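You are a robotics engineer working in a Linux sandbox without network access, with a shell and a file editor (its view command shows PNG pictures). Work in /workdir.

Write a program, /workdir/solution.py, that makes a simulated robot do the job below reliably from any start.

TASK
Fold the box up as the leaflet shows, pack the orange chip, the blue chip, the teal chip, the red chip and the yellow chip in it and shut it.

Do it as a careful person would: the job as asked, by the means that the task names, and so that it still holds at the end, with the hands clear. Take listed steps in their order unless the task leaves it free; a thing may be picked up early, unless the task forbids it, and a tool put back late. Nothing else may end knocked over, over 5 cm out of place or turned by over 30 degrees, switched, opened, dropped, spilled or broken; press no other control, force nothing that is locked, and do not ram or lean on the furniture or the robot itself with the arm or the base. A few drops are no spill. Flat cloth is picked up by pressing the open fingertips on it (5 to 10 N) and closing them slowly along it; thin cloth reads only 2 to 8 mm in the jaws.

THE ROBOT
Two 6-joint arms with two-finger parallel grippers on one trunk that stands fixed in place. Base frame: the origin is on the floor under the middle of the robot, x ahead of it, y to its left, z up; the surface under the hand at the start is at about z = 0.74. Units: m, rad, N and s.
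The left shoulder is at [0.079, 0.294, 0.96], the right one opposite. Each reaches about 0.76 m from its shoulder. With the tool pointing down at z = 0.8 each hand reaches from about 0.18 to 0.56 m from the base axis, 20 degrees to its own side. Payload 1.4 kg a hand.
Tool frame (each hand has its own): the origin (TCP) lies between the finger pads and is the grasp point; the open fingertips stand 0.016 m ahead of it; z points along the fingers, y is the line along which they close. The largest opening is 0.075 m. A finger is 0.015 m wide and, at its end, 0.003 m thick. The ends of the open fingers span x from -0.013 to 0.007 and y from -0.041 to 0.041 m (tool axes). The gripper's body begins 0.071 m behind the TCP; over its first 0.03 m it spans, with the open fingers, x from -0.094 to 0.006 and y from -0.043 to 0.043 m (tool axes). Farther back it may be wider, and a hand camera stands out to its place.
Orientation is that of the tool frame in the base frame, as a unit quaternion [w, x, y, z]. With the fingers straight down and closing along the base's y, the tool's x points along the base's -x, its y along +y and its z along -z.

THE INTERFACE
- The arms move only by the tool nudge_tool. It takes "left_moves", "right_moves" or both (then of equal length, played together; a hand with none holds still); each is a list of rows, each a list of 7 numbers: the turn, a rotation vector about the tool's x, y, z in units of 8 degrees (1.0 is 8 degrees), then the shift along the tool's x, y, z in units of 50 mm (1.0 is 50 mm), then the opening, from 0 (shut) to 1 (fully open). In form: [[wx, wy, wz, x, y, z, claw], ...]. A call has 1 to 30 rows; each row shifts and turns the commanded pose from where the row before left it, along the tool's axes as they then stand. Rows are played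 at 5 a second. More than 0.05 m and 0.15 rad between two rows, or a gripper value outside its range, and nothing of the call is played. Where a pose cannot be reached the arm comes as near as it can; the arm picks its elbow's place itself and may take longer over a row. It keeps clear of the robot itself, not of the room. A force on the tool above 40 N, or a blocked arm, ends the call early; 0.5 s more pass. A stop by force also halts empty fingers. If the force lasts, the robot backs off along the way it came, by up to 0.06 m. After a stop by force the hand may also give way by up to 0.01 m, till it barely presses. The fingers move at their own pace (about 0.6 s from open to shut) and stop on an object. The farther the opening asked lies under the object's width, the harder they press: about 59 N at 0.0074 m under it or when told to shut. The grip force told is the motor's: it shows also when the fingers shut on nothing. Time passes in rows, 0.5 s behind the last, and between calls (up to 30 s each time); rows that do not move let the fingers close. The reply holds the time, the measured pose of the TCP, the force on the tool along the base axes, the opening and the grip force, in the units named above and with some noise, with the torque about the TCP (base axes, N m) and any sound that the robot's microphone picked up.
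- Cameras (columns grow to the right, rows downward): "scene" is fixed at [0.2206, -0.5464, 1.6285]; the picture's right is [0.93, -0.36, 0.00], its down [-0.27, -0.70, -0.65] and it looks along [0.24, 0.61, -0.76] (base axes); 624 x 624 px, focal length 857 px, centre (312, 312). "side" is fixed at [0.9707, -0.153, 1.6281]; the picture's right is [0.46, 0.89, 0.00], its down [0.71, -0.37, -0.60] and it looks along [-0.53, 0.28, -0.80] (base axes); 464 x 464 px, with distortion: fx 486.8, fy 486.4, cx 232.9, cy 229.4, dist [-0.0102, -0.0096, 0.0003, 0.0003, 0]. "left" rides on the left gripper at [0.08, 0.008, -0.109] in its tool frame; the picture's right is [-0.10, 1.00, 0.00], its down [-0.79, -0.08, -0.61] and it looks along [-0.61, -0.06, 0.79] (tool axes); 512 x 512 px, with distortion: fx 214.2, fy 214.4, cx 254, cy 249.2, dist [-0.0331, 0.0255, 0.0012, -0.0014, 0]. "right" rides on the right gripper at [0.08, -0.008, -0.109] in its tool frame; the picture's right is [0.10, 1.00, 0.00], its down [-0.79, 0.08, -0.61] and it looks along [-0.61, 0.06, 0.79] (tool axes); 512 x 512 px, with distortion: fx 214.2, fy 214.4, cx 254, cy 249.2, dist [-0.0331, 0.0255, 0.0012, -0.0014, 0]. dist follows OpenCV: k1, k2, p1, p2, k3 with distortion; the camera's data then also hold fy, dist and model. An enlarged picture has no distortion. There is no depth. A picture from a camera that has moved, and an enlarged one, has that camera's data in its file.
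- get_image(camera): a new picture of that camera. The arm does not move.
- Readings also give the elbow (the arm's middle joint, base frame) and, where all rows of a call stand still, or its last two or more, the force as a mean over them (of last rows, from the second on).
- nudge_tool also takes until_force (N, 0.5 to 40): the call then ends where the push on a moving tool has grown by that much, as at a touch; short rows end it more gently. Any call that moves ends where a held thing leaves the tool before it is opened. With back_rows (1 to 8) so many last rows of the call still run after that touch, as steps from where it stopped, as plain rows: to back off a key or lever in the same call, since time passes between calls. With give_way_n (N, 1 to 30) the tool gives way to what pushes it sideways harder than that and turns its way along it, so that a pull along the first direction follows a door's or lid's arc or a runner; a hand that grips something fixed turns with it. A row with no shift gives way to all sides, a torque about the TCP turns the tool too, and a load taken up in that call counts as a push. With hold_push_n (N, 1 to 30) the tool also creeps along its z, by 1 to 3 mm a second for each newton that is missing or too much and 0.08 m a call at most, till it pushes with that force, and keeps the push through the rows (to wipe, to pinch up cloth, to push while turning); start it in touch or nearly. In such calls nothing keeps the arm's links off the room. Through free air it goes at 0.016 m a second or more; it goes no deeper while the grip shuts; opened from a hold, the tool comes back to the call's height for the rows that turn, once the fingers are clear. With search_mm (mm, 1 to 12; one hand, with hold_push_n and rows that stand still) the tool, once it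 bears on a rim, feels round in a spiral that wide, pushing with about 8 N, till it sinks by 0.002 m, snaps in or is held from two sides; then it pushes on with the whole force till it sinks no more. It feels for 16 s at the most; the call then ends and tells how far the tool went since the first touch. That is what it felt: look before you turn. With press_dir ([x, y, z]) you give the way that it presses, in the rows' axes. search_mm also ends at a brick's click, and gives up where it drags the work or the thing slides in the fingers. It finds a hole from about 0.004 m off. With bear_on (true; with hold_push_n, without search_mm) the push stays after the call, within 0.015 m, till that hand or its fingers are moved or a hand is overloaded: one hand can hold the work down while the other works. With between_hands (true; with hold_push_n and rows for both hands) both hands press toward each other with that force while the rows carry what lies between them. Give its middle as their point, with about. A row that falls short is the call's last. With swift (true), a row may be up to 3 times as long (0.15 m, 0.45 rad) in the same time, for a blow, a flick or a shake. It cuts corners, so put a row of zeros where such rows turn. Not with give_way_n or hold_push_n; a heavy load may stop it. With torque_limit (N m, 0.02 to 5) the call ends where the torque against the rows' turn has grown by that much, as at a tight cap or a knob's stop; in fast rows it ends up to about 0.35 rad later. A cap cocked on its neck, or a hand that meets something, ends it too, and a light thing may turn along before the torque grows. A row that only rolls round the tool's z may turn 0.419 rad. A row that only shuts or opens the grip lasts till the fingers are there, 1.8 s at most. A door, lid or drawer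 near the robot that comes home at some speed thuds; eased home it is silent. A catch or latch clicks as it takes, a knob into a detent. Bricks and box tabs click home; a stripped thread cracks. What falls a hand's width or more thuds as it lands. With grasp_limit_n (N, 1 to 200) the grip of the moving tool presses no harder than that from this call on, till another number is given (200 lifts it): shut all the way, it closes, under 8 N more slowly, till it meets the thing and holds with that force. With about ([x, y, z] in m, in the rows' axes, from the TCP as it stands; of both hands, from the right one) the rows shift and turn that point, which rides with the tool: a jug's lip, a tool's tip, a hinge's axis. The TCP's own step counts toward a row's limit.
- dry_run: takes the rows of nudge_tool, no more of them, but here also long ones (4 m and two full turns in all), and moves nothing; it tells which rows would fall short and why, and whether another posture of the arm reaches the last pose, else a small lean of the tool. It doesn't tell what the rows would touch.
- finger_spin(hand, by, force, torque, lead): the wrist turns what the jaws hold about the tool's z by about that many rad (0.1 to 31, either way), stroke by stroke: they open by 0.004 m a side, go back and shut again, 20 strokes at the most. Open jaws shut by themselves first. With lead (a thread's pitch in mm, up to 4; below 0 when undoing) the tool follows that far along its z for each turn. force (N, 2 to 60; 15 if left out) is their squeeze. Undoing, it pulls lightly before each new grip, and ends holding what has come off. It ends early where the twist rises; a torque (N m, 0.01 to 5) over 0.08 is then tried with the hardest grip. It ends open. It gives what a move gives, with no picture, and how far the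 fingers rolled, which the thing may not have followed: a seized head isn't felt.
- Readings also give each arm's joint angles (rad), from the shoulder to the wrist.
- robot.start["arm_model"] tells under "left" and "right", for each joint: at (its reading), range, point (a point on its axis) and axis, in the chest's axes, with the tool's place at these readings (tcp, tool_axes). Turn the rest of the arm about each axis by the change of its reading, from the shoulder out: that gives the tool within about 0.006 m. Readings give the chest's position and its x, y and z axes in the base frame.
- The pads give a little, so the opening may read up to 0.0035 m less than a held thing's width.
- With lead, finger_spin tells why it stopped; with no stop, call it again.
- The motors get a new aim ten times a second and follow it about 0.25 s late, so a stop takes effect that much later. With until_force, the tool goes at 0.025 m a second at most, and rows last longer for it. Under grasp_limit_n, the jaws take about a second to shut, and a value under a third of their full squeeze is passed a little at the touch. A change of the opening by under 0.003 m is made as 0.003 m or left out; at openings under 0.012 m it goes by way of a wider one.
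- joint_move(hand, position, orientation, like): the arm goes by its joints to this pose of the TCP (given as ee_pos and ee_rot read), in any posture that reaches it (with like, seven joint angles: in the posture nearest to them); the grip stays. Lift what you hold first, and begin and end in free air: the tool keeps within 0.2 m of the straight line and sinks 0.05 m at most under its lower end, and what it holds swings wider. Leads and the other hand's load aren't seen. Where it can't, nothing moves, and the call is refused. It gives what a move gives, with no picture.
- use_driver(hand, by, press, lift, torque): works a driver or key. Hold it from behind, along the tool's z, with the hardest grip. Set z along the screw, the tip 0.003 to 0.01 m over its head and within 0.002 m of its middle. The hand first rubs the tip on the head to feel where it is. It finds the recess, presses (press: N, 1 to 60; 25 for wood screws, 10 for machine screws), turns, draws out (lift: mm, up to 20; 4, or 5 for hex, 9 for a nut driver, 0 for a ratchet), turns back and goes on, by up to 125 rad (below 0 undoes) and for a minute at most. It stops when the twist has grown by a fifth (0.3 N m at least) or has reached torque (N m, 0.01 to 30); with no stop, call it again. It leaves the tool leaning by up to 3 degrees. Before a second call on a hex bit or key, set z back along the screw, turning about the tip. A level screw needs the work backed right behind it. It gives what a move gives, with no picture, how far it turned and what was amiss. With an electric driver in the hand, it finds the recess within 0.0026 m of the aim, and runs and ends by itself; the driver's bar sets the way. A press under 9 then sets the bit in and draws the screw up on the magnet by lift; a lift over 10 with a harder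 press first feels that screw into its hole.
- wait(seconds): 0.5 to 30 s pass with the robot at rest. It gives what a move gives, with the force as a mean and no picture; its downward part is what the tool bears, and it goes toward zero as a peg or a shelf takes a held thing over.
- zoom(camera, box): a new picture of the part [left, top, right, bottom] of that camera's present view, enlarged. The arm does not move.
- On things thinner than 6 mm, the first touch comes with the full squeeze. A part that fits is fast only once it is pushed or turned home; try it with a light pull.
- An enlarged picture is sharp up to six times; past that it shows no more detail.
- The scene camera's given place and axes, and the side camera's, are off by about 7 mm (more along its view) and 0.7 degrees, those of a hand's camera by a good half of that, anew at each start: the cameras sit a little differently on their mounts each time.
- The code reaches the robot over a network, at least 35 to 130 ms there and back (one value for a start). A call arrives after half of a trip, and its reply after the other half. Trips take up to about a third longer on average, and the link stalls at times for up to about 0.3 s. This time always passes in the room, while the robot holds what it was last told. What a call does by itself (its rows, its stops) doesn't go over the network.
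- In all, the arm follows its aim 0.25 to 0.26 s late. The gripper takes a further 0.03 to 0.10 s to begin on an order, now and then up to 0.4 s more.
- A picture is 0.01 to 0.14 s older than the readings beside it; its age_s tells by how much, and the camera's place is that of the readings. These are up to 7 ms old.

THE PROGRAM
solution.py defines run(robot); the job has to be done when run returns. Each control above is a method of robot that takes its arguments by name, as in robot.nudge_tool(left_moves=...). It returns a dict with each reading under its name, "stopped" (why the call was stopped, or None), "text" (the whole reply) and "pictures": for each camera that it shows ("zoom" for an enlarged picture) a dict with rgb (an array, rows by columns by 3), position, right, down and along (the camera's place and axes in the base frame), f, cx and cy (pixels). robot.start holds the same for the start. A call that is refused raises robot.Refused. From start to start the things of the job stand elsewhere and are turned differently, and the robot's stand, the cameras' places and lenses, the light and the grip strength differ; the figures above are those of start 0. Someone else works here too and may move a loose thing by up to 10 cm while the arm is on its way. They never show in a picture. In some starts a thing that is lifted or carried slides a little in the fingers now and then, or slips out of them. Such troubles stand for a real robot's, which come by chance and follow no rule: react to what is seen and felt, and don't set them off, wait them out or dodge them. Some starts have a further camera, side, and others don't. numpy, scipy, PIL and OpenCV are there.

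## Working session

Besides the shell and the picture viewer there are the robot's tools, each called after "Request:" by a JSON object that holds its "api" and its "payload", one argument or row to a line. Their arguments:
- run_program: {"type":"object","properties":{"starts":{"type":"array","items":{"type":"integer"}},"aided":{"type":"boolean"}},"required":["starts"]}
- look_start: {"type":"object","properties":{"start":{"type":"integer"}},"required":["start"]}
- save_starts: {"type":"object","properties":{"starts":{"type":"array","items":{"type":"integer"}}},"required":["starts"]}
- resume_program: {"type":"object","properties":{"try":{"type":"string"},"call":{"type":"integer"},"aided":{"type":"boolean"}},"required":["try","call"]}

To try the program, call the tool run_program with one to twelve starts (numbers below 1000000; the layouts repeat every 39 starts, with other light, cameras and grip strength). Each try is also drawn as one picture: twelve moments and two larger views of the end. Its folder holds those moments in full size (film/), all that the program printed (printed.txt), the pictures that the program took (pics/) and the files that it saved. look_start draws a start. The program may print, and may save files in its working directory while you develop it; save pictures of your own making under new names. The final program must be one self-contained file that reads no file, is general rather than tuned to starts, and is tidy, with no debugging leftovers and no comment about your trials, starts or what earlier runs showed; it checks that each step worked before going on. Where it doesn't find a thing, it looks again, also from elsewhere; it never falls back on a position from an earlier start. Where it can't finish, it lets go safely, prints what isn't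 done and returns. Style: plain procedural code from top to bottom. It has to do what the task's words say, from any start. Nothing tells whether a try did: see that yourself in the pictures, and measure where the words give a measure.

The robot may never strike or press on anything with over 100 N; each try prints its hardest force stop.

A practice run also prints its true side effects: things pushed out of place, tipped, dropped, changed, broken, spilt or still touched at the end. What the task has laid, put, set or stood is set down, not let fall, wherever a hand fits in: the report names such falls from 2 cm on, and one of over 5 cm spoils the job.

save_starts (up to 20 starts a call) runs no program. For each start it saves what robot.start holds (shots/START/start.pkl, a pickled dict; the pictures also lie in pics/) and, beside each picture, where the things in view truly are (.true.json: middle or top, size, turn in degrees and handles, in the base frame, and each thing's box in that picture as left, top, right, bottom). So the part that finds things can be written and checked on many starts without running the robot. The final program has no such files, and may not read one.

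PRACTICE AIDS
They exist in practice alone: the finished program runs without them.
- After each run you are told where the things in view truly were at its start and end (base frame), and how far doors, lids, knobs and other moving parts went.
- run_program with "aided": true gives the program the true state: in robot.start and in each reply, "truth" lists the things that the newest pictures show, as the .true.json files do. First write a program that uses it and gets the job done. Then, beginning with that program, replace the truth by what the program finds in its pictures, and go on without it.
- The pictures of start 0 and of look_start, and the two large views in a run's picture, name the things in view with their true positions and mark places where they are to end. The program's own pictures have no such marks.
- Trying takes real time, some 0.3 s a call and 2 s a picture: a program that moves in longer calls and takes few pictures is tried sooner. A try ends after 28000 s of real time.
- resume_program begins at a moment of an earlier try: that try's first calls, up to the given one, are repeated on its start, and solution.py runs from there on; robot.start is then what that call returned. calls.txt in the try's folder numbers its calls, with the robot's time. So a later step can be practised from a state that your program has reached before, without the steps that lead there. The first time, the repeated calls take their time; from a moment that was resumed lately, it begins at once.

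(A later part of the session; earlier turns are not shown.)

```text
start 45: the program ran to its end; ended at 1851 s after 956 calls; force stops 2, the hardest at 43 N; side effects: none; picture: runs/109_start45/film.png
truly, at the start (base frame, m): box middle [0.521, 0.19, 0.741], turned -17.0 degrees; orange chip middle [0.391, -0.109, 0.757], turned -78.0 degrees; box inside top [0.521, 0.191, 0.743], turned -17.0 degrees; blue chip middle [0.449, -0.191, 0.757], turned -83.0 degrees; teal chip middle [0.477, -0.095, 0.757], turned -81.0 degrees; red chip middle [0.535, -0.176, 0.757], turned -77.0 degrees; yellow chip middle [0.564, -0.08, 0.757], turned -84.0 degrees; box left front ear middle [0.379, 0.134, 0.741], turned to -0.0 degrees (shut 90.0, open 0.0); box left side middle [0.406, 0.224, 0.741], turned to 0.0 degrees (shut 90.0, open 0.0); box front wall middle [0.494, 0.102, 0.741], turned to -0.0 degrees (shut 90.0, open 0.0); box left back ear middle [0.433, 0.311, 0.741], turned to 0.0 degrees (shut 90.0, open 0.0); box wall top middle [0.486, 0.077, 0.741], turned to -0.0 degrees (shut 90.0, open 0.0); box inner wall middle [0.479, 0.053, 0.741], turned to 0.0 degrees (shut 90.0, open 0.0); box back wall middle [0.547, 0.277, 0.741], turned to -0.0 degrees (shut 90.0, open 0.0); box left lid wing middle [0.469, 0.394, 0.741], turned to 0.0 degrees (shut 90.0, open 0.0); box right front ear middle [0.607, 0.065, 0.741], turned to -0.0 degrees (shut 90.0, open 0.0)
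truly, at the end (base frame, m): box middle [0.369, 0.187, 0.741], turned -26.0 degrees; orange chip middle [0.331, 0.244, 0.751], turned -26.0 degrees; box inside top [0.37, 0.189, 0.743], turned -26.0 degrees; blue chip middle [0.439, 0.193, 0.751], turned -24.0 degrees; teal chip middle [0.384, 0.217, 0.751], turned -25.0 degrees; red chip middle [0.331, 0.185, 0.751], turned -24.0 degrees; yellow chip middle [0.392, 0.152, 0.751], turned -26.0 degrees; chip board middle [0.485, -0.139, 0.744], turned -81.0 degrees; box left back ear middle [0.334, 0.278, 0.764], turned to 89.4 degrees (shut 90.0, open 0.0); yellow cloth middle [0.612, -0.359, 0.757], its own corners [[0.599, -0.377, 0.754], [0.487, -0.355, 0.749], [0.651, -0.299, 0.741], [0.727, -0.405, 0.741]], 28% lying open; box back wall middle [0.4, 0.251, 0.764], turned to 87.4 degrees (shut 90.0, open 0.0); box left lid wing middle [0.288, 0.232, 0.766], turned to 87.6 degrees (shut 90.0, open 0.0); box left side middle [0.282, 0.229, 0.764], turned to 89.7 degrees (shut 90.0, open 0.0); box lid middle [0.372, 0.194, 0.783], turned to 95.3 degrees (shut 90.0, open 0.0); box right back ear middle [0.462, 0.216, 0.764], turned to 89.4 degrees (shut 90.0, open 0.0); box left front ear middle [0.279, 0.158, 0.764], turned to 89.6 degrees (shut 90.0, open 0.0)
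truly, parts that move: box left front ear turns from 90 (shut) to 0 (open) degrees: -0 at the start, -12.3 to 136.2 on the way, 89.6 at the end; box left side turns from 90 (shut) to 0 (open) degrees: 0 at the start, 0 to 140.3 on the way, 89.7 at the end; box front wall turns from 90 (shut) to 0 (open) degrees: -0 at the start, -0.3 to 90.6 on the way, 89.4 at the end; box left back ear turns from 90 (shut) to 0 (open) degrees: 0 at the start, -12.2 to 136.9 on the way, 89.4 at the end; box wall top turns from 90 (shut) to 0 (open) degrees: -0 at the start, -0 to 126.3 on the way, 86.5 at the end; box inner wall turns from 90 (shut) to 0 (open) degrees: 0 at the start, -1.1 to 109.2 on the way, 92.6 at the end; box back wall turns from 90 (shut) to 0 (open) degrees: -0 at the start, -0.9 to 90.6 on the way, 87.4 at the end; box left lid wing turns from 90 (shut) to 0 (open) degrees: 0 at the start, 0 to 146.1 on the way, 87.6 at the end
The box is folded, packed and shut.

start 47: the program ran to its end; ended at 1941 s after 1000 calls; force stops 2, the hardest at 46 N; side effects: none; picture: runs/109_start47/film.png
truly, at the start (base frame, m): box middle [0.414, 0.194, 0.741], turned -77.0 degrees; orange chip middle [0.332, -0.112, 0.757], turned -98.0 degrees; box inside top [0.416, 0.194, 0.743], turned -77.0 degrees; blue chip middle [0.359, -0.209, 0.757], turned -103.0 degrees; teal chip middle [0.419, -0.128, 0.757], turned -101.0 degrees; red chip middle [0.445, -0.225, 0.757], turned -97.0 degrees; yellow chip middle [0.505, -0.144, 0.757], turned -104.0 degrees; box wall top middle [0.3, 0.168, 0.741], turned to -0.0 degrees (shut 90.0, open 0.0); box front wall middle [0.325, 0.174, 0.741], turned to -0.0 degrees (shut 90.0, open 0.0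); box inner wall middle [0.275, 0.162, 0.741], turned to 0.0 degrees (shut 90.0, open 0.0); box right front ear middle [0.349, 0.057, 0.741], turned to -0.0 degrees (shut 90.0, open 0.0); box right side middle [0.441, 0.078, 0.741], turned to 0.0 degrees (shut 90.0, open 0.0); box left front ear middle [0.296, 0.289, 0.741], turned to -0.0 degrees (shut 90.0, open 0.0); box left side middle [0.388, 0.31, 0.741], turned to 0.0 degrees (shut 90.0, open 0.0); box back wall middle [0.504, 0.214, 0.741], turned to -0.0 degrees (shut 90.0, open 0.0); box right back ear middle [0.53, 0.098, 0.741], turned to 0.0 degrees (shut 90.0, open 0.0)
truly, at the end (base frame, m): box middle [0.376, 0.19, 0.741], turned -26.0 degrees; orange chip middle [0.338, 0.244, 0.751], turned -116.0 degrees; box inside top [0.376, 0.191, 0.743], turned -26.0 degrees; blue chip middle [0.443, 0.192, 0.751], turned -28.0 degrees; teal chip middle [0.394, 0.224, 0.751], turned -116.0 degrees; red chip middle [0.338, 0.185, 0.751], turned -26.0 degrees; yellow chip middle [0.4, 0.155, 0.751], turned -27.0 degrees; chip board middle [0.41, -0.172, 0.744], turned -101.0 degrees; yellow cloth middle [0.561, -0.359, 0.757], its own corners [[0.549, -0.377, 0.754], [0.437, -0.355, 0.749], [0.601, -0.299, 0.741], [0.676, -0.405, 0.741]], 28% lying open; box left back ear middle [0.34, 0.28, 0.764], turned to 89.4 degrees (shut 90.0, open 0.0); box back wall middle [0.406, 0.253, 0.764], turned to 87.2 degrees (shut 90.0, open 0.0); box left lid wing middle [0.294, 0.234, 0.769], turned to 87.6 degrees (shut 90.0, open 0.0); box left side middle [0.289, 0.232, 0.764], turned to 89.5 degrees (shut 90.0, open 0.0); box lid middle [0.379, 0.196, 0.785], turned to 93.7 degrees (shut 90.0, open 0.0); box right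 back ear middle [0.469, 0.218, 0.764], turned to 89.4 degrees (shut 90.0, open 0.0); box left front ear middle [0.286, 0.16, 0.764], turned to 89.6 degrees (shut 90.0, open 0.0)
truly, parts that move: box wall top turns from 90 (shut) to 0 (open) degrees: -0 at the start, -0 to 118.4 on the way, 82.7 at the end; box front wall turns from 90 (shut) to 0 (open) degrees: -0 at the start, -0.1 to 94.7 on the way, 89.4 at the end; box inner wall turns from 90 (shut) to 0 (open) degrees: 0 at the start, -1.3 to 110.7 on the way, 96.4 at the end; box right front ear turns from 90 (shut) to 0 (open) degrees: -0 at the start, -6.8 to 134 on the way, 89.6 at the end; box right side turns from 90 (shut) to 0 (open) degrees: 0 at the start, 0 to 137.7 on the way, 88.9 at the end; box left front ear turns from 90 (shut) to 0 (open) degrees: -0 at the start, -18.8 to 137.6 on the way, 89.6 at the end; box left side turns from 90 (shut) to 0 (open) degrees: 0 at the start, 0 to 142.7 on the way, 89.5 at the end; box back wall turns from 90 (shut) to 0 (open) degrees: -0 at the start, -0.7 to 90.6 on the way, 87.2 at the end
The box is folded, packed and shut.

start 48: the program ran to its end; ended at 1846 s after 936 calls; force stops 2, the hardest at 40 N; side effects: none; picture: runs/109_start48/film.png
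truly, at the start (base frame, m): box middle [0.411, 0.204, 0.741], turned 15.0 degrees; orange chip middle [0.607, -0.206, 0.757], turned 100.0 degrees; box inside top [0.41, 0.205, 0.743], turned 15.0 degrees; blue chip middle [0.552, -0.122, 0.757], turned 95.0 degrees; teal chip middle [0.52, -0.217, 0.757], turned 97.0 degrees; red chip middle [0.465, -0.133, 0.757], turned 101.0 degrees; yellow chip middle [0.432, -0.228, 0.757], turned 94.0 degrees; box left front ear middle [0.32, 0.082, 0.741], turned to -0.0 degrees (shut 90.0, open 0.0); box left side middle [0.295, 0.173, 0.741], turned to 0.0 degrees (shut 90.0, open 0.0); box front wall middle [0.434, 0.115, 0.741], turned to -0.0 degrees (shut 90.0, open 0.0); box wall top middle [0.441, 0.09, 0.741], turned to -0.0 degrees (shut 90.0, open 0.0); box left back ear middle [0.272, 0.261, 0.741], turned to 0.0 degrees (shut 90.0, open 0.0); box inner wall middle [0.447, 0.065, 0.741], turned to 0.0 degrees (shut 90.0, open 0.0); box back wall middle [0.387, 0.292, 0.741], turned to -0.0 degrees (shut 90.0, open 0.0); box left lid wing middle [0.259, 0.35, 0.741], turned to 0.0 degrees (shut 90.0, open 0.0); blue work shorts middle [0.399, -0.669, 0.773], its own corners (two of the hem, then the upper outer ends) [[0.353, -0.659, 0.741], [0.362, -0.788, 0.741], [0.466, -0.787, 0.746], [0.492, -0.639, 0.742]], the middle of its top edge [0.419, -0.745, 0.741], 18% lying open
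truly, at the end (base frame, m): box middle [0.366, 0.189, 0.741], turned -27.0 degrees; orange chip middle [0.333, 0.249, 0.751], turned 151.0 degrees; box inside top [0.367, 0.191, 0.743], turned -27.0 degrees; blue chip middle [0.439, 0.195, 0.751], turned 150.0 degrees; teal chip middle [0.384, 0.221, 0.751], turned 154.0 degrees; red chip middle [0.327, 0.185, 0.751], turned 153.0 degrees; yellow chip middle [0.389, 0.156, 0.751], turned 152.0 degrees; yellow cloth middle [0.561, -0.359, 0.757], its own corners [[0.549, -0.377, 0.754], [0.437, -0.355, 0.749], [0.601, -0.299, 0.741], [0.676, -0.405, 0.741]], 28% lying open; chip board middle [0.514, -0.172, 0.744], turned 97.0 degrees; box left back ear middle [0.332, 0.28, 0.764], turned to 89.6 degrees (shut 90.0, open 0.0); box back wall middle [0.398, 0.252, 0.764], turned to 87.4 degrees (shut 90.0, open 0.0); box left lid wing middle [0.287, 0.235, 0.767], turned to 91.1 degrees (shut 90.0, open 0.0); box left side middle [0.28, 0.233, 0.764], turned to 89.6 degrees (shut 90.0, open 0.0); box lid middle [0.369, 0.195, 0.784], turned to 94.9 degrees (shut 90.0, open 0.0); box right back ear middle [0.459, 0.216, 0.764], turned to 89.4 degrees (shut 90.0, open 0.0); box left front ear middle [0.276, 0.161, 0.764], turned to 89.6 degrees (shut 90.0, open 0.0)
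truly, parts that move: box left front ear turns from 90 (shut) to 0 (open) degrees: -0 at the start, -11.6 to 140.6 on the way, 89.6 at the end; box left side turns from 90 (shut) to 0 (open) degrees: 0 at the start, 0 to 139.9 on the way, 89.6 at the end; box front wall turns from 90 (shut) to 0 (open) degrees: -0 at the start, -0.1 to 92.1 on the way, 89.4 at the end; box wall top turns from 90 (shut) to 0 (open) degrees: -0 at the start, -0 to 119.4 on the way, 82 at the end; box left back ear turns from 90 (shut) to 0 (open) degrees: 0 at the start, -11.5 to 146.7 on the way, 89.6 at the end; box inner wall turns from 90 (shut) to 0 (open) degrees: 0 at the start, -1.4 to 110.5 on the way, 97.2 at the end; box back wall turns from 90 (shut) to 0 (open) degrees: -0 at the start, -0.5 to 90.5 on the way, 87.4 at the end; box left lid wing turns from 90 (shut) to 0 (open) degrees: 0 at the start, 0 to 154.1 on the way, 91.1 at the end
The box is folded, packed and shut.

start 51: the program ran to its end; ended at 1761 s after 928 calls; force stops 4, the hardest at 42 N; side effects: none; picture: runs/109_start51/film.png
truly, at the start (base frame, m): box middle [0.392, 0.09, 0.741], turned 3.0 degrees; orange chip middle [0.257, -0.189, 0.757], turned -89.0 degrees; box inside top [0.392, 0.092, 0.743], turned 3.0 degrees; blue chip middle [0.297, -0.281, 0.757], turned -94.0 degrees; teal chip middle [0.345, -0.193, 0.757], turned -92.0 degrees; red chip middle [0.385, -0.284, 0.757], turned -88.0 degrees; yellow chip middle [0.433, -0.196, 0.757], turned -95.0 degrees; box left side middle [0.273, 0.083, 0.741], turned to 0.0 degrees (shut 90.0, open 0.0); box left front ear middle [0.278, -0.011, 0.741], turned to -0.0 degrees (shut 90.0, open 0.0);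 box left back ear middle [0.268, 0.174, 0.741], turned to 0.0 degrees (shut 90.0, open 0.0); box front wall middle [0.397, -0.002, 0.741], turned to -0.0 degrees (shut 90.0, open 0.0); chip board middle [0.343, -0.238, 0.744], turned -92.0 degrees; box wall top middle [0.398, -0.028, 0.741], turned to -0.0 degrees (shut 90.0, open 0.0); box inner wall middle [0.4, -0.053, 0.741], turned to 0.0 degrees (shut 90.0, open 0.0); box back wall middle [0.386, 0.182, 0.741], turned to -0.0 degrees (shut 90.0, open 0.0); box left lid wing middle [0.273, 0.264, 0.741], turned to 0.0 degrees (shut 90.0, open 0.0)
truly, at the end (base frame, m): box middle [0.356, 0.164, 0.741], turned -30.0 degrees; orange chip middle [0.324, 0.225, 0.751], turned -123.0 degrees; box inside top [0.357, 0.165, 0.743], turned -30.0 degrees; blue chip middle [0.425, 0.167, 0.751], turned -116.0 degrees; teal chip middle [0.373, 0.192, 0.751], turned -30.0 degrees; red chip middle [0.318, 0.162, 0.751], turned -30.0 degrees; yellow chip middle [0.376, 0.128, 0.751], turned -30.0 degrees; chip board middle [0.343, -0.238, 0.744], turned -92.0 degrees; box left lid wing middle [0.325, 0.303, 0.844], turned to 74.3 degrees (shut 90.0, open 0.0); yellow cloth middle [0.461, -0.409, 0.757], its own corners [[0.449, -0.427, 0.754], [0.337, -0.405, 0.749], [0.501, -0.349, 0.741], [0.576, -0.455, 0.741]], 28% lying open; box lid flap middle [0.42, 0.274, 0.909], turned to 64.3 degrees (shut 90.0, open 0.0); box lid middle [0.416, 0.267, 0.836], turned to 22.6 degrees (shut 90.0, open 0.0); box left back ear middle [0.327, 0.257, 0.764], turned to 87.3 degrees (shut 90.0, open 0.0); box back wall middle [0.398, 0.236, 0.758], turned to 48.4 degrees (shut 90.0, open 0.0); box left side middle [0.272, 0.212,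 0.764], turned to 88.7 degrees (shut 90.0, open 0.0); box right lid wing middle [0.489, 0.208, 0.844], turned to 85.3 degrees (shut 90.0, open 0.0)
truly, parts that move: box left side turns from 90 (shut) to 0 (open) degrees: 0 at the start, 0 to 136.5 on the way, 88.7 at the end; box left front ear turns from 90 (shut) to 0 (open) degrees: -0 at the start, -4.3 to 140.5 on the way, 89.9 at the end; box left back ear turns from 90 (shut) to 0 (open) degrees: 0 at the start, -4.3 to 146.4 on the way, 87.3 at the end; box front wall turns from 90 (shut) to 0 (open) degrees: -0 at the start, -0.1 to 92 on the way, 89.4 at the end; box wall top turns from 90 (shut) to 0 (open) degrees: -0 at the start, -0 to 122.3 on the way, 83 at the end; box inner wall turns from 90 (shut) to 0 (open) degrees: 0 at the start, -1.4 to 109.7 on the way, 96 at the end; box back wall turns from 90 (shut) to 0 (open) degrees: -0 at the start, -0.6 to 90.8 on the way, 48.4 at the end; box left lid wing turns from 90 (shut) to 0 (open) degrees: 0 at the start, 0 to 138.6 on the way, 74.3 at the end
Stopped: the lid does not stay shut. Not done: shut the lid.

start 52: the program ran to its end; ended at 1949 s after 991 calls; force stops 1, the hardest at 40 N; side effects: none; picture: runs/109_start52/film.png
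truly, at the start (base frame, m): box middle [0.506, 0.233, 0.741], turned -23.0 degrees; orange chip middle [0.402, -0.045, 0.757], turned -85.0 degrees; box inside top [0.506, 0.235, 0.743], turned -23.0 degrees; blue chip middle [0.45, -0.133, 0.757], turned -90.0 degrees; teal chip middle [0.49, -0.042, 0.757], turned -88.0 degrees; red chip middle [0.538, -0.13, 0.757], turned -84.0 degrees; yellow chip middle [0.578, -0.038, 0.757], turned -91.0 degrees; box left front ear middle [0.359, 0.193, 0.741], turned to -0.0 degrees (shut 90.0, open 0.0); box left side middle [0.396, 0.28, 0.741], turned to 0.0 degrees (shut 90.0, open 0.0); box front wall middle [0.47, 0.149, 0.741], turned to -0.0 degrees (shut 90.0, open 0.0); box wall top middle [0.46, 0.125, 0.741], turned to -0.0 degrees (shut 90.0, open 0.0); box inner wall middle [0.45, 0.102, 0.741], turned to 0.0 degrees (shut 90.0, open 0.0); box left back ear middle [0.432, 0.364, 0.741], turned to 0.0 degrees (shut 90.0, open 0.0); blue work shorts middle [0.449, -0.569, 0.773], its own corners (two of the hem, then the upper outer ends) [[0.403, -0.559, 0.741], [0.412, -0.688, 0.741], [0.516, -0.687, 0.746], [0.542, -0.539, 0.742]], the middle of its top edge [0.469, -0.645, 0.741], 18% lying open; box back wall middle [0.542, 0.318, 0.741], turned to -0.0 degrees (shut 90.0, open 0.0); box left lid wing middle [0.476, 0.443, 0.741], turned to 0.0 degrees (shut 90.0, open 0.0)
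truly, at the end (base frame, m): box middle [0.363, 0.187, 0.741], turned -26.0 degrees; orange chip middle [0.325, 0.245, 0.751], turned -29.0 degrees; box inside top [0.364, 0.189, 0.743], turned -26.0 degrees; blue chip middle [0.432, 0.195, 0.751], turned -24.0 degrees; teal chip middle [0.378, 0.218, 0.751], turned -26.0 degrees; red chip middle [0.327, 0.185, 0.751], turned -26.0 degrees; yellow chip middle [0.389, 0.156, 0.751], turned -27.0 degrees; box left back ear middle [0.328, 0.277, 0.764], turned to 91.1 degrees (shut 90.0, open 0.0); yellow cloth middle [0.611, -0.259, 0.757], its own corners [[0.599, -0.277, 0.754], [0.487, -0.255, 0.749], [0.651, -0.199, 0.741], [0.726, -0.305, 0.741]], 28% lying open; box back wall middle [0.394, 0.25, 0.764], turned to 88.6 degrees (shut 90.0, open 0.0); chip board middle [0.492, -0.087, 0.744], turned -88.0 degrees; blue work shorts middle [0.449, -0.569, 0.773], its own corners (two of the hem, then the upper outer ends) [[0.403, -0.559, 0.741], [0.412, -0.688, 0.741], [0.516, -0.687, 0.746], [0.542, -0.539, 0.742]], the middle of its top edge [0.469, -0.645, 0.741], 18% lying open; box left lid wing middle [0.282, 0.232, 0.766], turned to 87.6 degrees (shut 90.0, open 0.0); box left side middle [0.277, 0.23, 0.764], turned to 89.6 degrees (shut 90.0, open 0.0); box lid middle [0.366, 0.193, 0.783], turned to 94.3 degrees (shut 90.0, open 0.0); box right back ear middle [0.456, 0.214, 0.764], turned to 91.1 degrees (shut 90.0, open 0.0)
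truly, parts that move: box left front ear turns from 90 (shut) to 0 (open) degrees: -0 at the start, -1.1 to 138.1 on the way, 89.6 at the end; box left side turns from 90 (shut) to 0 (open) degrees: 0 at the start, 0 to 133.7 on the way, 89.6 at the end; box front wall turns from 90 (shut) to 0 (open) degrees: -0 at the start, -0.2 to 93.4 on the way, 89.4 at the end; box wall top turns from 90 (shut) to 0 (open) degrees: -0 at the start, -0.1 to 116.4 on the way, 83.6 at the end; box inner wall turns from 90 (shut) to 0 (open) degrees: 0 at the start, -1.3 to 110 on the way, 96.3 at the end; box left back ear turns from 90 (shut) to 0 (open) degrees: 0 at the start, -1.1 to 140.4 on the way, 91.1 at the end; box back wall turns from 90 (shut) to 0 (open) degrees: -0 at the start, -0.4 to 90.6 on the way, 88.6 at the end; box left lid wing turns from 90 (shut) to 0 (open) degrees: 0 at the start, 0 to 143 on the way, 87.6 at the end
The box is folded, packed and shut.

start 54: the program ran to its end; ended at 1368 s after 690 calls; force stops 1, the hardest at 42 N; side effects: none; picture: runs/109_start54/film.png
truly, at the start (base frame, m): box middle [0.363, 0.152, 0.741], turned -73.0 degrees; orange chip middle [0.393, -0.148, 0.757], turned -90.0 degrees; box inside top [0.365, 0.153, 0.743], turned -73.0 degrees; blue chip middle [0.432, -0.24, 0.757], turned -95.0 degrees; teal chip middle [0.48, -0.152, 0.757], turned -93.0 degrees; red chip middle [0.519, -0.245, 0.757], turned -89.0 degrees; yellow chip middle [0.568, -0.157, 0.757], turned -96.0 degrees; chip board middle [0.478, -0.197, 0.744], turned -93.0 degrees; box wall top middle [0.251, 0.118, 0.741], turned to -0.0 degrees (shut 90.0, open 0.0); box front wall middle [0.275, 0.126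, 0.741], turned to -0.0 degrees (shut 90.0, open 0.0); box inner wall middle [0.226, 0.111, 0.741], turned to 0.0 degrees (shut 90.0, open 0.0); box right front ear middle [0.307, 0.011, 0.741], turned to -0.0 degrees (shut 90.0, open 0.0); box right side middle [0.398, 0.038, 0.741], turned to 0.0 degrees (shut 90.0, open 0.0); box left front ear middle [0.239, 0.239, 0.741], turned to -0.0 degrees (shut 90.0, open 0.0); yellow cloth middle [0.511, -0.359, 0.757], its own corners [[0.499, -0.377, 0.754], [0.387, -0.355, 0.749], [0.551, -0.299, 0.741], [0.626, -0.405, 0.741]], 28% lying open; box left side middle [0.329, 0.266, 0.741], turned to 0.0 degrees (shut 90.0, open 0.0)
truly, at the end (base frame, m): box middle [0.405, 0.303, 0.742], turned 19.0 degrees; orange chip middle [0.393, -0.148, 0.757], turned -90.0 degrees; box inside top [0.404, 0.305, 0.743], turned 19.0 degrees; blue chip middle [0.432, -0.24, 0.757], turned -95.0 degrees; teal chip middle [0.48, -0.152, 0.757], turned -93.0 degrees; red chip middle [0.519, -0.245, 0.757], turned -89.0 degrees; yellow chip middle [0.568, -0.157, 0.757], turned -96.0 degrees; box lid flap middle [0.319, 0.549, 0.742], turned to 0.1 degrees (shut 90.0, open 0.0); box lid middle [0.346, 0.471, 0.741], turned to 0.1 degrees (shut 90.0, open 0.0); box right lid wing middle [0.448, 0.51, 0.742], turned to 0.3 degrees (shut 90.0, open 0.0); box left lid wing middle [0.242, 0.438, 0.742], turned to 0.2 degrees (shut 90.0, open 0.0); box back wall middle [0.375, 0.39, 0.742], turned to -0.1 degrees (shut 90.0, open 0.0); box right back ear middle [0.453, 0.393, 0.767], turned to 83.5 degrees (shut 90.0, open 0.0); box left back ear middle [0.311, 0.345, 0.768], turned to 79.7 degrees (shut 90.0, open 0.0); yellow cloth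 middle [0.511, -0.359, 0.757], its own corners [[0.499, -0.377, 0.754], [0.387, -0.355, 0.749], [0.551, -0.299, 0.741], [0.626, -0.405, 0.741]], 28% lying open; chip board middle [0.478, -0.197, 0.744], turned -93.0 degrees
truly, parts that move: box wall top turns from 90 (shut) to 0 (open) degrees: -0 at the start, -0 to 51.5 on the way, 18.5 at the end; box front wall turns from 90 (shut) to 0 (open) degrees: -0 at the start, -0.5 to 7.9 on the way, 0.1 at the end; box inner wall turns from 90 (shut) to 0 (open) degrees: 0 at the start, -1.3 to 13.6 on the way, 1.1 at the end; box right front ear turns from 90 (shut) to 0 (open) degrees: -0 at the start, -7.7 to 140.3 on the way, 83.6 at the end; box right side turns from 90 (shut) to 0 (open) degrees: 0 at the start, 0 to 138.1 on the way, 82.2 at the end; box left front ear turns from 90 (shut) to 0 (open) degrees: -0 at the start, -6.1 to 135.6 on the way, 79.1 at the end; box left side turns from 90 (shut) to 0 (open) degrees: 0 at the start, 0 to 137.4 on the way, 81 at the end; box left back ear turns from 90 (shut) to 0 (open) degrees: 0 at the start, -6.1 to 136.3 on the way, 79.7 at the end
Stopped: the wall top does not stay folded. Not done: fold the front wall, crease the wings and the flap, raise the back wall, put the box ready, pack the orange chip, pack the blue chip, pack the teal chip, pack the red chip, pack the yellow chip, shut the lid.

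start 55: the program ran to its end; ended at 1940 s after 980 calls; force stops 5, the hardest at 40 N; side effects: none; picture: runs/109_start55/film.png
truly, at the start (base frame, m): box middle [0.497, 0.061, 0.741], turned -55.0 degrees; orange chip middle [0.347, -0.197, 0.757], turned -89.0 degrees; box inside top [0.498, 0.062, 0.743], turned -55.0 degrees; blue chip middle [0.389, -0.288, 0.757], turned -94.0 degrees; teal chip middle [0.435, -0.199, 0.757], turned -92.0 degrees; red chip middle [0.477, -0.29, 0.757], turned -88.0 degrees; yellow chip middle [0.523, -0.202, 0.757], turned -95.0 degrees; box left front ear middle [0.352, 0.105, 0.741], turned to -0.0 degrees (shut 90.0, open 0.0); box inner wall middle [0.379, -0.021, 0.741], turned to 0.0 degrees (shut 90.0, open 0.0); box wall top middle [0.4, -0.006, 0.741], turned to -0.0 degrees (shut 90.0, open 0.0); box front wall middle [0.421, 0.009, 0.741], turned to -0.0 degrees (shut 90.0, open 0.0); box left side middle [0.429, 0.159, 0.741], turned to 0.0 degrees (shut 90.0, open 0.0); chip board middle [0.434, -0.244, 0.744], turned -92.0 degrees; box right front ear middle [0.487, -0.091, 0.741], turned to -0.0 degrees (shut 90.0, open 0.0); box right side middle [0.565, -0.038, 0.741], turned to 0.0 degrees (shut 90.0, open 0.0); box left back ear middle [0.505, 0.21, 0.741], turned to 0.0 degrees (shut 90.0, open 0.0)
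truly, at the end (base frame, m): box middle [0.369, 0.181, 0.741], turned -25.0 degrees; orange chip middle [0.331, 0.24, 0.751], turned -29.0 degrees; box inside top [0.37, 0.183, 0.743], turned -25.0 degrees; blue chip middle [0.438, 0.188, 0.751], turned -23.0 degrees; teal chip middle [0.382, 0.211, 0.751], turned -25.0 degrees; red chip middle [0.331, 0.178, 0.751], turned -25.0 degrees; yellow chip middle [0.394, 0.147, 0.751], turned -26.0 degrees; chip board middle [0.434, -0.244, 0.744], turned -92.0 degrees; yellow cloth middle [0.561, -0.409, 0.757], its own corners [[0.549, -0.427, 0.754], [0.437, -0.405, 0.749], [0.601, -0.349, 0.741], [0.676, -0.455, 0.741]], 28% lying open; box left back ear middle [0.333, 0.271, 0.764], turned to 89.4 degrees (shut 90.0, open 0.0); box back wall middle [0.399, 0.245, 0.764], turned to 87.3 degrees (shut 90.0, open 0.0); box left lid wing middle [0.288, 0.225, 0.768], turned to 90.4 degrees (shut 90.0, open 0.0); box left side middle [0.282, 0.223, 0.764], turned to 89.6 degrees (shut 90.0, open 0.0); box lid middle [0.372, 0.188, 0.785], turned to 94.1 degrees (shut 90.0, open 0.0); box right back ear middle [0.462, 0.21, 0.764], turned to 89.4 degrees (shut 90.0, open 0.0); box left front ear middle [0.279, 0.151, 0.764], turned to 89.6 degrees (shut 90.0, open 0.0)
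truly, parts that move: box left front ear turns from 90 (shut) to 0 (open) degrees: -0 at the start, -4.6 to 138.1 on the way, 89.6 at the end; box inner wall turns from 90 (shut) to 0 (open) degrees: 0 at the start, -1.4 to 110.8 on the way, 97.7 at the end; box wall top turns from 90 (shut) to 0 (open) degrees: -0 at the start, -0 to 114.4 on the way, 81.3 at the end; box front wall turns from 90 (shut) to 0 (open) degrees: -0 at the start, -0.2 to 93.1 on the way, 89.4 at the end; box left side turns from 90 (shut) to 0 (open) degrees: 0 at the start, 0 to 136.7 on the way, 89.6 at the end; box right front ear turns from 90 (shut) to 0 (open) degrees: -0 at the start, -8 to 136.6 on the way, 89.6 at the end; box right side turns from 90 (shut) to 0 (open) degrees: 0 at the start, 0 to 138.3 on the way, 88.8 at the end; box left back ear turns from 90 (shut) to 0 (open) degrees: 0 at the start, -4.6 to 136.4 on the way, 89.4 at the end
The box is folded, packed and shut.

start 56: the program ran to its end; ended at 1741 s after 875 calls; force stops 1, the hardest at 40 N; side effects: none; picture: runs/109_start56/film.png
truly, at the start (base frame, m): box middle [0.369, 0.232, 0.741], turned -55.0 degrees; orange chip middle [0.374, -0.024, 0.757], turned -84.0 degrees; box inside top [0.37, 0.233, 0.743], turned -55.0 degrees; blue chip middle [0.423, -0.112, 0.757], turned -89.0 degrees; teal chip middle [0.462, -0.02, 0.757], turned -87.0 degrees; red chip middle [0.51, -0.108, 0.757], turned -83.0 degrees; yellow chip middle [0.55, -0.016, 0.757], turned -90.0 degrees; blue work shorts middle [0.399, -0.569, 0.773], its own corners (two of the hem, then the upper outer ends) [[0.353, -0.559, 0.741], [0.362, -0.688, 0.741], [0.466, -0.687, 0.746], [0.492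, -0.539, 0.742]], the middle of its top edge [0.419, -0.645, 0.741], 18% lying open; box front wall middle [0.293, 0.179, 0.741], turned to -0.0 degrees (shut 90.0, open 0.0); box wall top middle [0.272, 0.164, 0.741], turned to -0.0 degrees (shut 90.0, open 0.0); box inner wall middle [0.251, 0.15, 0.741], turned to -0.0 degrees (shut 90.0, open 0.0); box left side middle [0.3, 0.329, 0.741], turned to 0.0 degrees (shut 90.0, open 0.0); box left front ear middle [0.223, 0.275, 0.741], turned to -0.0 degrees (shut 90.0, open 0.0); box back wall middle [0.444, 0.284, 0.741], turned to -0.0 degrees (shut 90.0, open 0.0); box right side middle [0.437, 0.134, 0.741], turned to 0.0 degrees (shut 90.0, open 0.0); box right front ear middle [0.36, 0.08, 0.741], turned to -0.0 degrees (shut 90.0, open 0.0)
truly, at the end (base frame, m): box middle [0.362, 0.185, 0.741], turned -26.0 degrees; orange chip middle [0.321, 0.244, 0.751], turned -117.0 degrees; box inside top [0.363, 0.186, 0.743], turned -26.0 degrees; blue chip middle [0.431, 0.194, 0.751], turned -25.0 degrees; teal chip middle [0.378, 0.22, 0.751], turned -25.0 degrees; red chip middle [0.325, 0.182, 0.751], turned -27.0 degrees; yellow chip middle [0.387, 0.153, 0.751], turned -26.0 degrees; yellow cloth middle [0.561, -0.259, 0.757], its own corners [[0.549, -0.277, 0.754], [0.437, -0.255, 0.749], [0.601, -0.199, 0.741], [0.676, -0.305, 0.741]], 28% lying open; box left back ear middle [0.327, 0.275, 0.764], turned to 89.4 degrees (shut 90.0, open 0.0); blue work shorts middle [0.399, -0.569, 0.773], its own corners (two of the hem, then the upper outer ends) [[0.353, -0.559, 0.741], [0.362, -0.688, 0.741], [0.466, -0.687, 0.746], [0.492, -0.539, 0.742]], the middle of its top edge [0.419, -0.645, 0.741], 18%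 lying open; box back wall middle [0.393, 0.248, 0.764], turned to 87.3 degrees (shut 90.0, open 0.0); chip board middle [0.464, -0.065, 0.744], turned -87.0 degrees; box left lid wing middle [0.281, 0.23, 0.767], turned to 88.4 degrees (shut 90.0, open 0.0); box left side middle [0.275, 0.227, 0.764], turned to 89.7 degrees (shut 90.0, open 0.0); box lid middle [0.365, 0.191, 0.784], turned to 95.1 degrees (shut 90.0, open 0.0); box right back ear middle [0.455, 0.213, 0.764], turned to 89.4 degrees (shut 90.0, open 0.0)
truly, parts that move: box front wall turns from 90 (shut) to 0 (open) degrees: -0 at the start, -0.1 to 92.8 on the way, 89.4 at the end; box wall top turns from 90 (shut) to 0 (open) degrees: -0 at the start, -0 to 121.7 on the way, 82.9 at the end; box inner wall turns from 90 (shut) to 0 (open) degrees: -0 at the start, -1.4 to 109.9 on the way, 96.1 at the end; box left side turns from 90 (shut) to 0 (open) degrees: 0 at the start, 0 to 137 on the way, 89.7 at the end; box left front ear turns from 90 (shut) to 0 (open) degrees: -0 at the start, -5.3 to 139.8 on the way, 89.6 at the end; box back wall turns from 90 (shut) to 0 (open) degrees: -0 at the start, -0.3 to 90.5 on the way, 87.3 at the end; box right side turns from 90 (shut) to 0 (open) degrees: 0 at the start, 0 to 140 on the way, 88.8 at the end; box right front ear turns from 90 (shut) to 0 (open) degrees: -0 at the start, -11.7 to 138.5 on the way, 89.6 at the end
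The box is folded, packed and shut.

start 78: the program ran to its end; ended at 1909 s after 953 calls; force stops 0; side effects: none; picture: runs/109_start78/film.png
truly, at the start (base frame, m): box middle [0.349, 0.309, 0.741], turned 124.0 degrees; orange chip middle [0.522, -0.123, 0.757], turned 93.0 degrees; box inside top [0.348, 0.308, 0.743], turned 124.0 degrees; blue chip middle [0.479, -0.033, 0.757], turned 88.0 degrees; teal chip middle [0.434, -0.122, 0.757], turned 90.0 degrees; red chip middle [0.391, -0.032, 0.757], turned 94.0 degrees; yellow chip middle [0.346, -0.122, 0.757], turned 87.0 degrees; box back wall middle [0.273, 0.258, 0.741], turned to -0.0 degrees (shut 90.0, open 0.0); box left back ear middle [0.34, 0.16, 0.741], turned to 0.0 degrees (shut 90.0, open 0.0); box left side middle [0.416, 0.21, 0.741], turned to 0.0 degrees (shut 90.0, open 0.0); blue work shorts middle [0.349, -0.569, 0.773], its own corners (two of the hem, then the upper outer ends) [[0.303, -0.559, 0.741], [0.312, -0.688, 0.741], [0.417, -0.687, 0.746], [0.442, -0.539, 0.742]], the middle of its top edge [0.369, -0.645, 0.741], 18% lying open; box lid middle [0.201, 0.21, 0.741], turned to -0.0 degrees (shut 90.0, open 0.0); box left lid wing middle [0.26, 0.118, 0.741], turned to 0.0 degrees (shut 90.0, open 0.0); box front wall middle [0.426, 0.36, 0.741], turned to -0.0 degrees (shut 90.0, open 0.0); box right back ear middle [0.207, 0.357, 0.741], turned to 0.0 degrees (shut 90.0, open 0.0); box left front ear middle [0.494, 0.263, 0.741], turned to -0.0 degrees (shut 90.0, open 0.0)
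truly, at the end (base frame, m): box middle [0.355, 0.186, 0.741], turned -25.0 degrees; orange chip middle [0.319, 0.244, 0.751], turned 154.0 degrees; box inside top [0.355, 0.188, 0.743], turned -25.0 degrees; blue chip middle [0.426, 0.192, 0.751], turned 161.0 degrees; teal chip middle [0.371, 0.218, 0.751], turned 156.0 degrees; red chip middle [0.314, 0.18, 0.751], turned 154.0 degrees; yellow chip middle [0.38, 0.151, 0.751], turned 64.0 degrees; yellow cloth middle [0.511, -0.259, 0.757], its own corners [[0.499, -0.277, 0.754], [0.387, -0.255, 0.749], [0.551, -0.199, 0.741], [0.627, -0.305, 0.741]], 28% lying open; box left back ear middle [0.318, 0.276, 0.764], turned to 89.4 degrees (shut 90.0, open 0.0); chip board middle [0.435, -0.077, 0.744], turned 90.0 degrees; blue work shorts middle [0.349, -0.569, 0.773], its own corners (two of the hem, then the upper outer ends) [[0.303, -0.559, 0.741], [0.312, -0.688, 0.741], [0.417, -0.687, 0.746], [0.442, -0.539, 0.742]], the middle of its top edge [0.369, -0.645, 0.741], 18% lying open; box back wall middle [0.384, 0.25, 0.764], turned to 87.3 degrees (shut 90.0, open 0.0); box left lid wing middle [0.273, 0.229, 0.767], turned to 88.3 degrees (shut 90.0, open 0.0); box left side middle [0.267, 0.226, 0.764], turned to 89.7 degrees (shut 90.0, open 0.0); box lid middle [0.358, 0.192, 0.784], turned to 95.1 degrees (shut 90.0, open 0.0); box right back ear middle [0.447, 0.216, 0.764], turned to 89.4 degrees (shut 90.0, open 0.0)
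truly, parts that move: box back wall turns from 90 (shut) to 0 (open) degrees: -0 at the start, -0.8 to 90.5 on the way, 87.3 at the end; box left back ear turns from 90 (shut) to 0 (open) degrees: 0 at the start, -8.7 to 145.8 on the way, 89.4 at the end; box left side turns from 90 (shut) to 0 (open) degrees: 0 at the start, 0 to 138.6 on the way, 89.7 at the end; box lid turns from 90 (shut) to 0 (open) degrees: -0 at the start, -0.3 to 95.1 on the way, 95.1 at the end; box left lid wing turns from 90 (shut) to 0 (open) degrees: 0 at the start, 0 to 149.2 on the way, 88.3 at the end; box front wall turns from 90 (shut) to 0 (open) degrees: -0 at the start, -0.1 to 91.4 on the way, 89.4 at the end; box right back ear turns from 90 (shut) to 0 (open) degrees: 0 at the start, -13.1 to 143.1 on the way, 89.4 at the end; box left front ear turns from 90 (shut) to 0 (open) degrees: -0 at the start, -8.7 to 147.7 on the way, 89.6 at the end
The box is folded, packed and shut.
```

```bash
cd /workdir; ls; wc -l src/*.py; ls runs | tail -20
```

```text
__pycache__
dev
old
pics
runs
shots
solution.py
src
start0
[ctx10] vision wired in: src c_see_box, c_see_chips, c_to_look; build ./b.sh a_ b_ c_ d_ e_ z_ (z_ = dev log only)
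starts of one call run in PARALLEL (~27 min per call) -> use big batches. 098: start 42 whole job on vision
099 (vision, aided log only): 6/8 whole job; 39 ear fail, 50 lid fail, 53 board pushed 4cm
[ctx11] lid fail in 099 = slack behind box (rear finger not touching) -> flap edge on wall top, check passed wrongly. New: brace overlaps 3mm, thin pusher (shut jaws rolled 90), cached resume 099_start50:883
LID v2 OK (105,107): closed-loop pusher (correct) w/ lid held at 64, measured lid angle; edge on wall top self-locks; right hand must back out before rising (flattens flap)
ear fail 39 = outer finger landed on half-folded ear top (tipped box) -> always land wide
  154 src/a_geom.py
  244 src/b_arm.py
   65 src/c_cam.py
  267 src/c_see_box.py
   99 src/c_see_chips.py
  147 src/c_to_look.py
  347 src/d_fold.py
  269 src/e_pack.py
   15 src/x1.py
   11 src/x2.py
    9 src/x3.py
  129 src/z_dev.py
 1756 total
101_start50
102_start50
103_start50
104_start50
105_start50
106_start50
107_start50
108_start39
109_start43
109_start44
109_start45
109_start47
109_start48
109_start51
109_start52
109_start54
109_start55
109_start56
109_start62
109_start78
```

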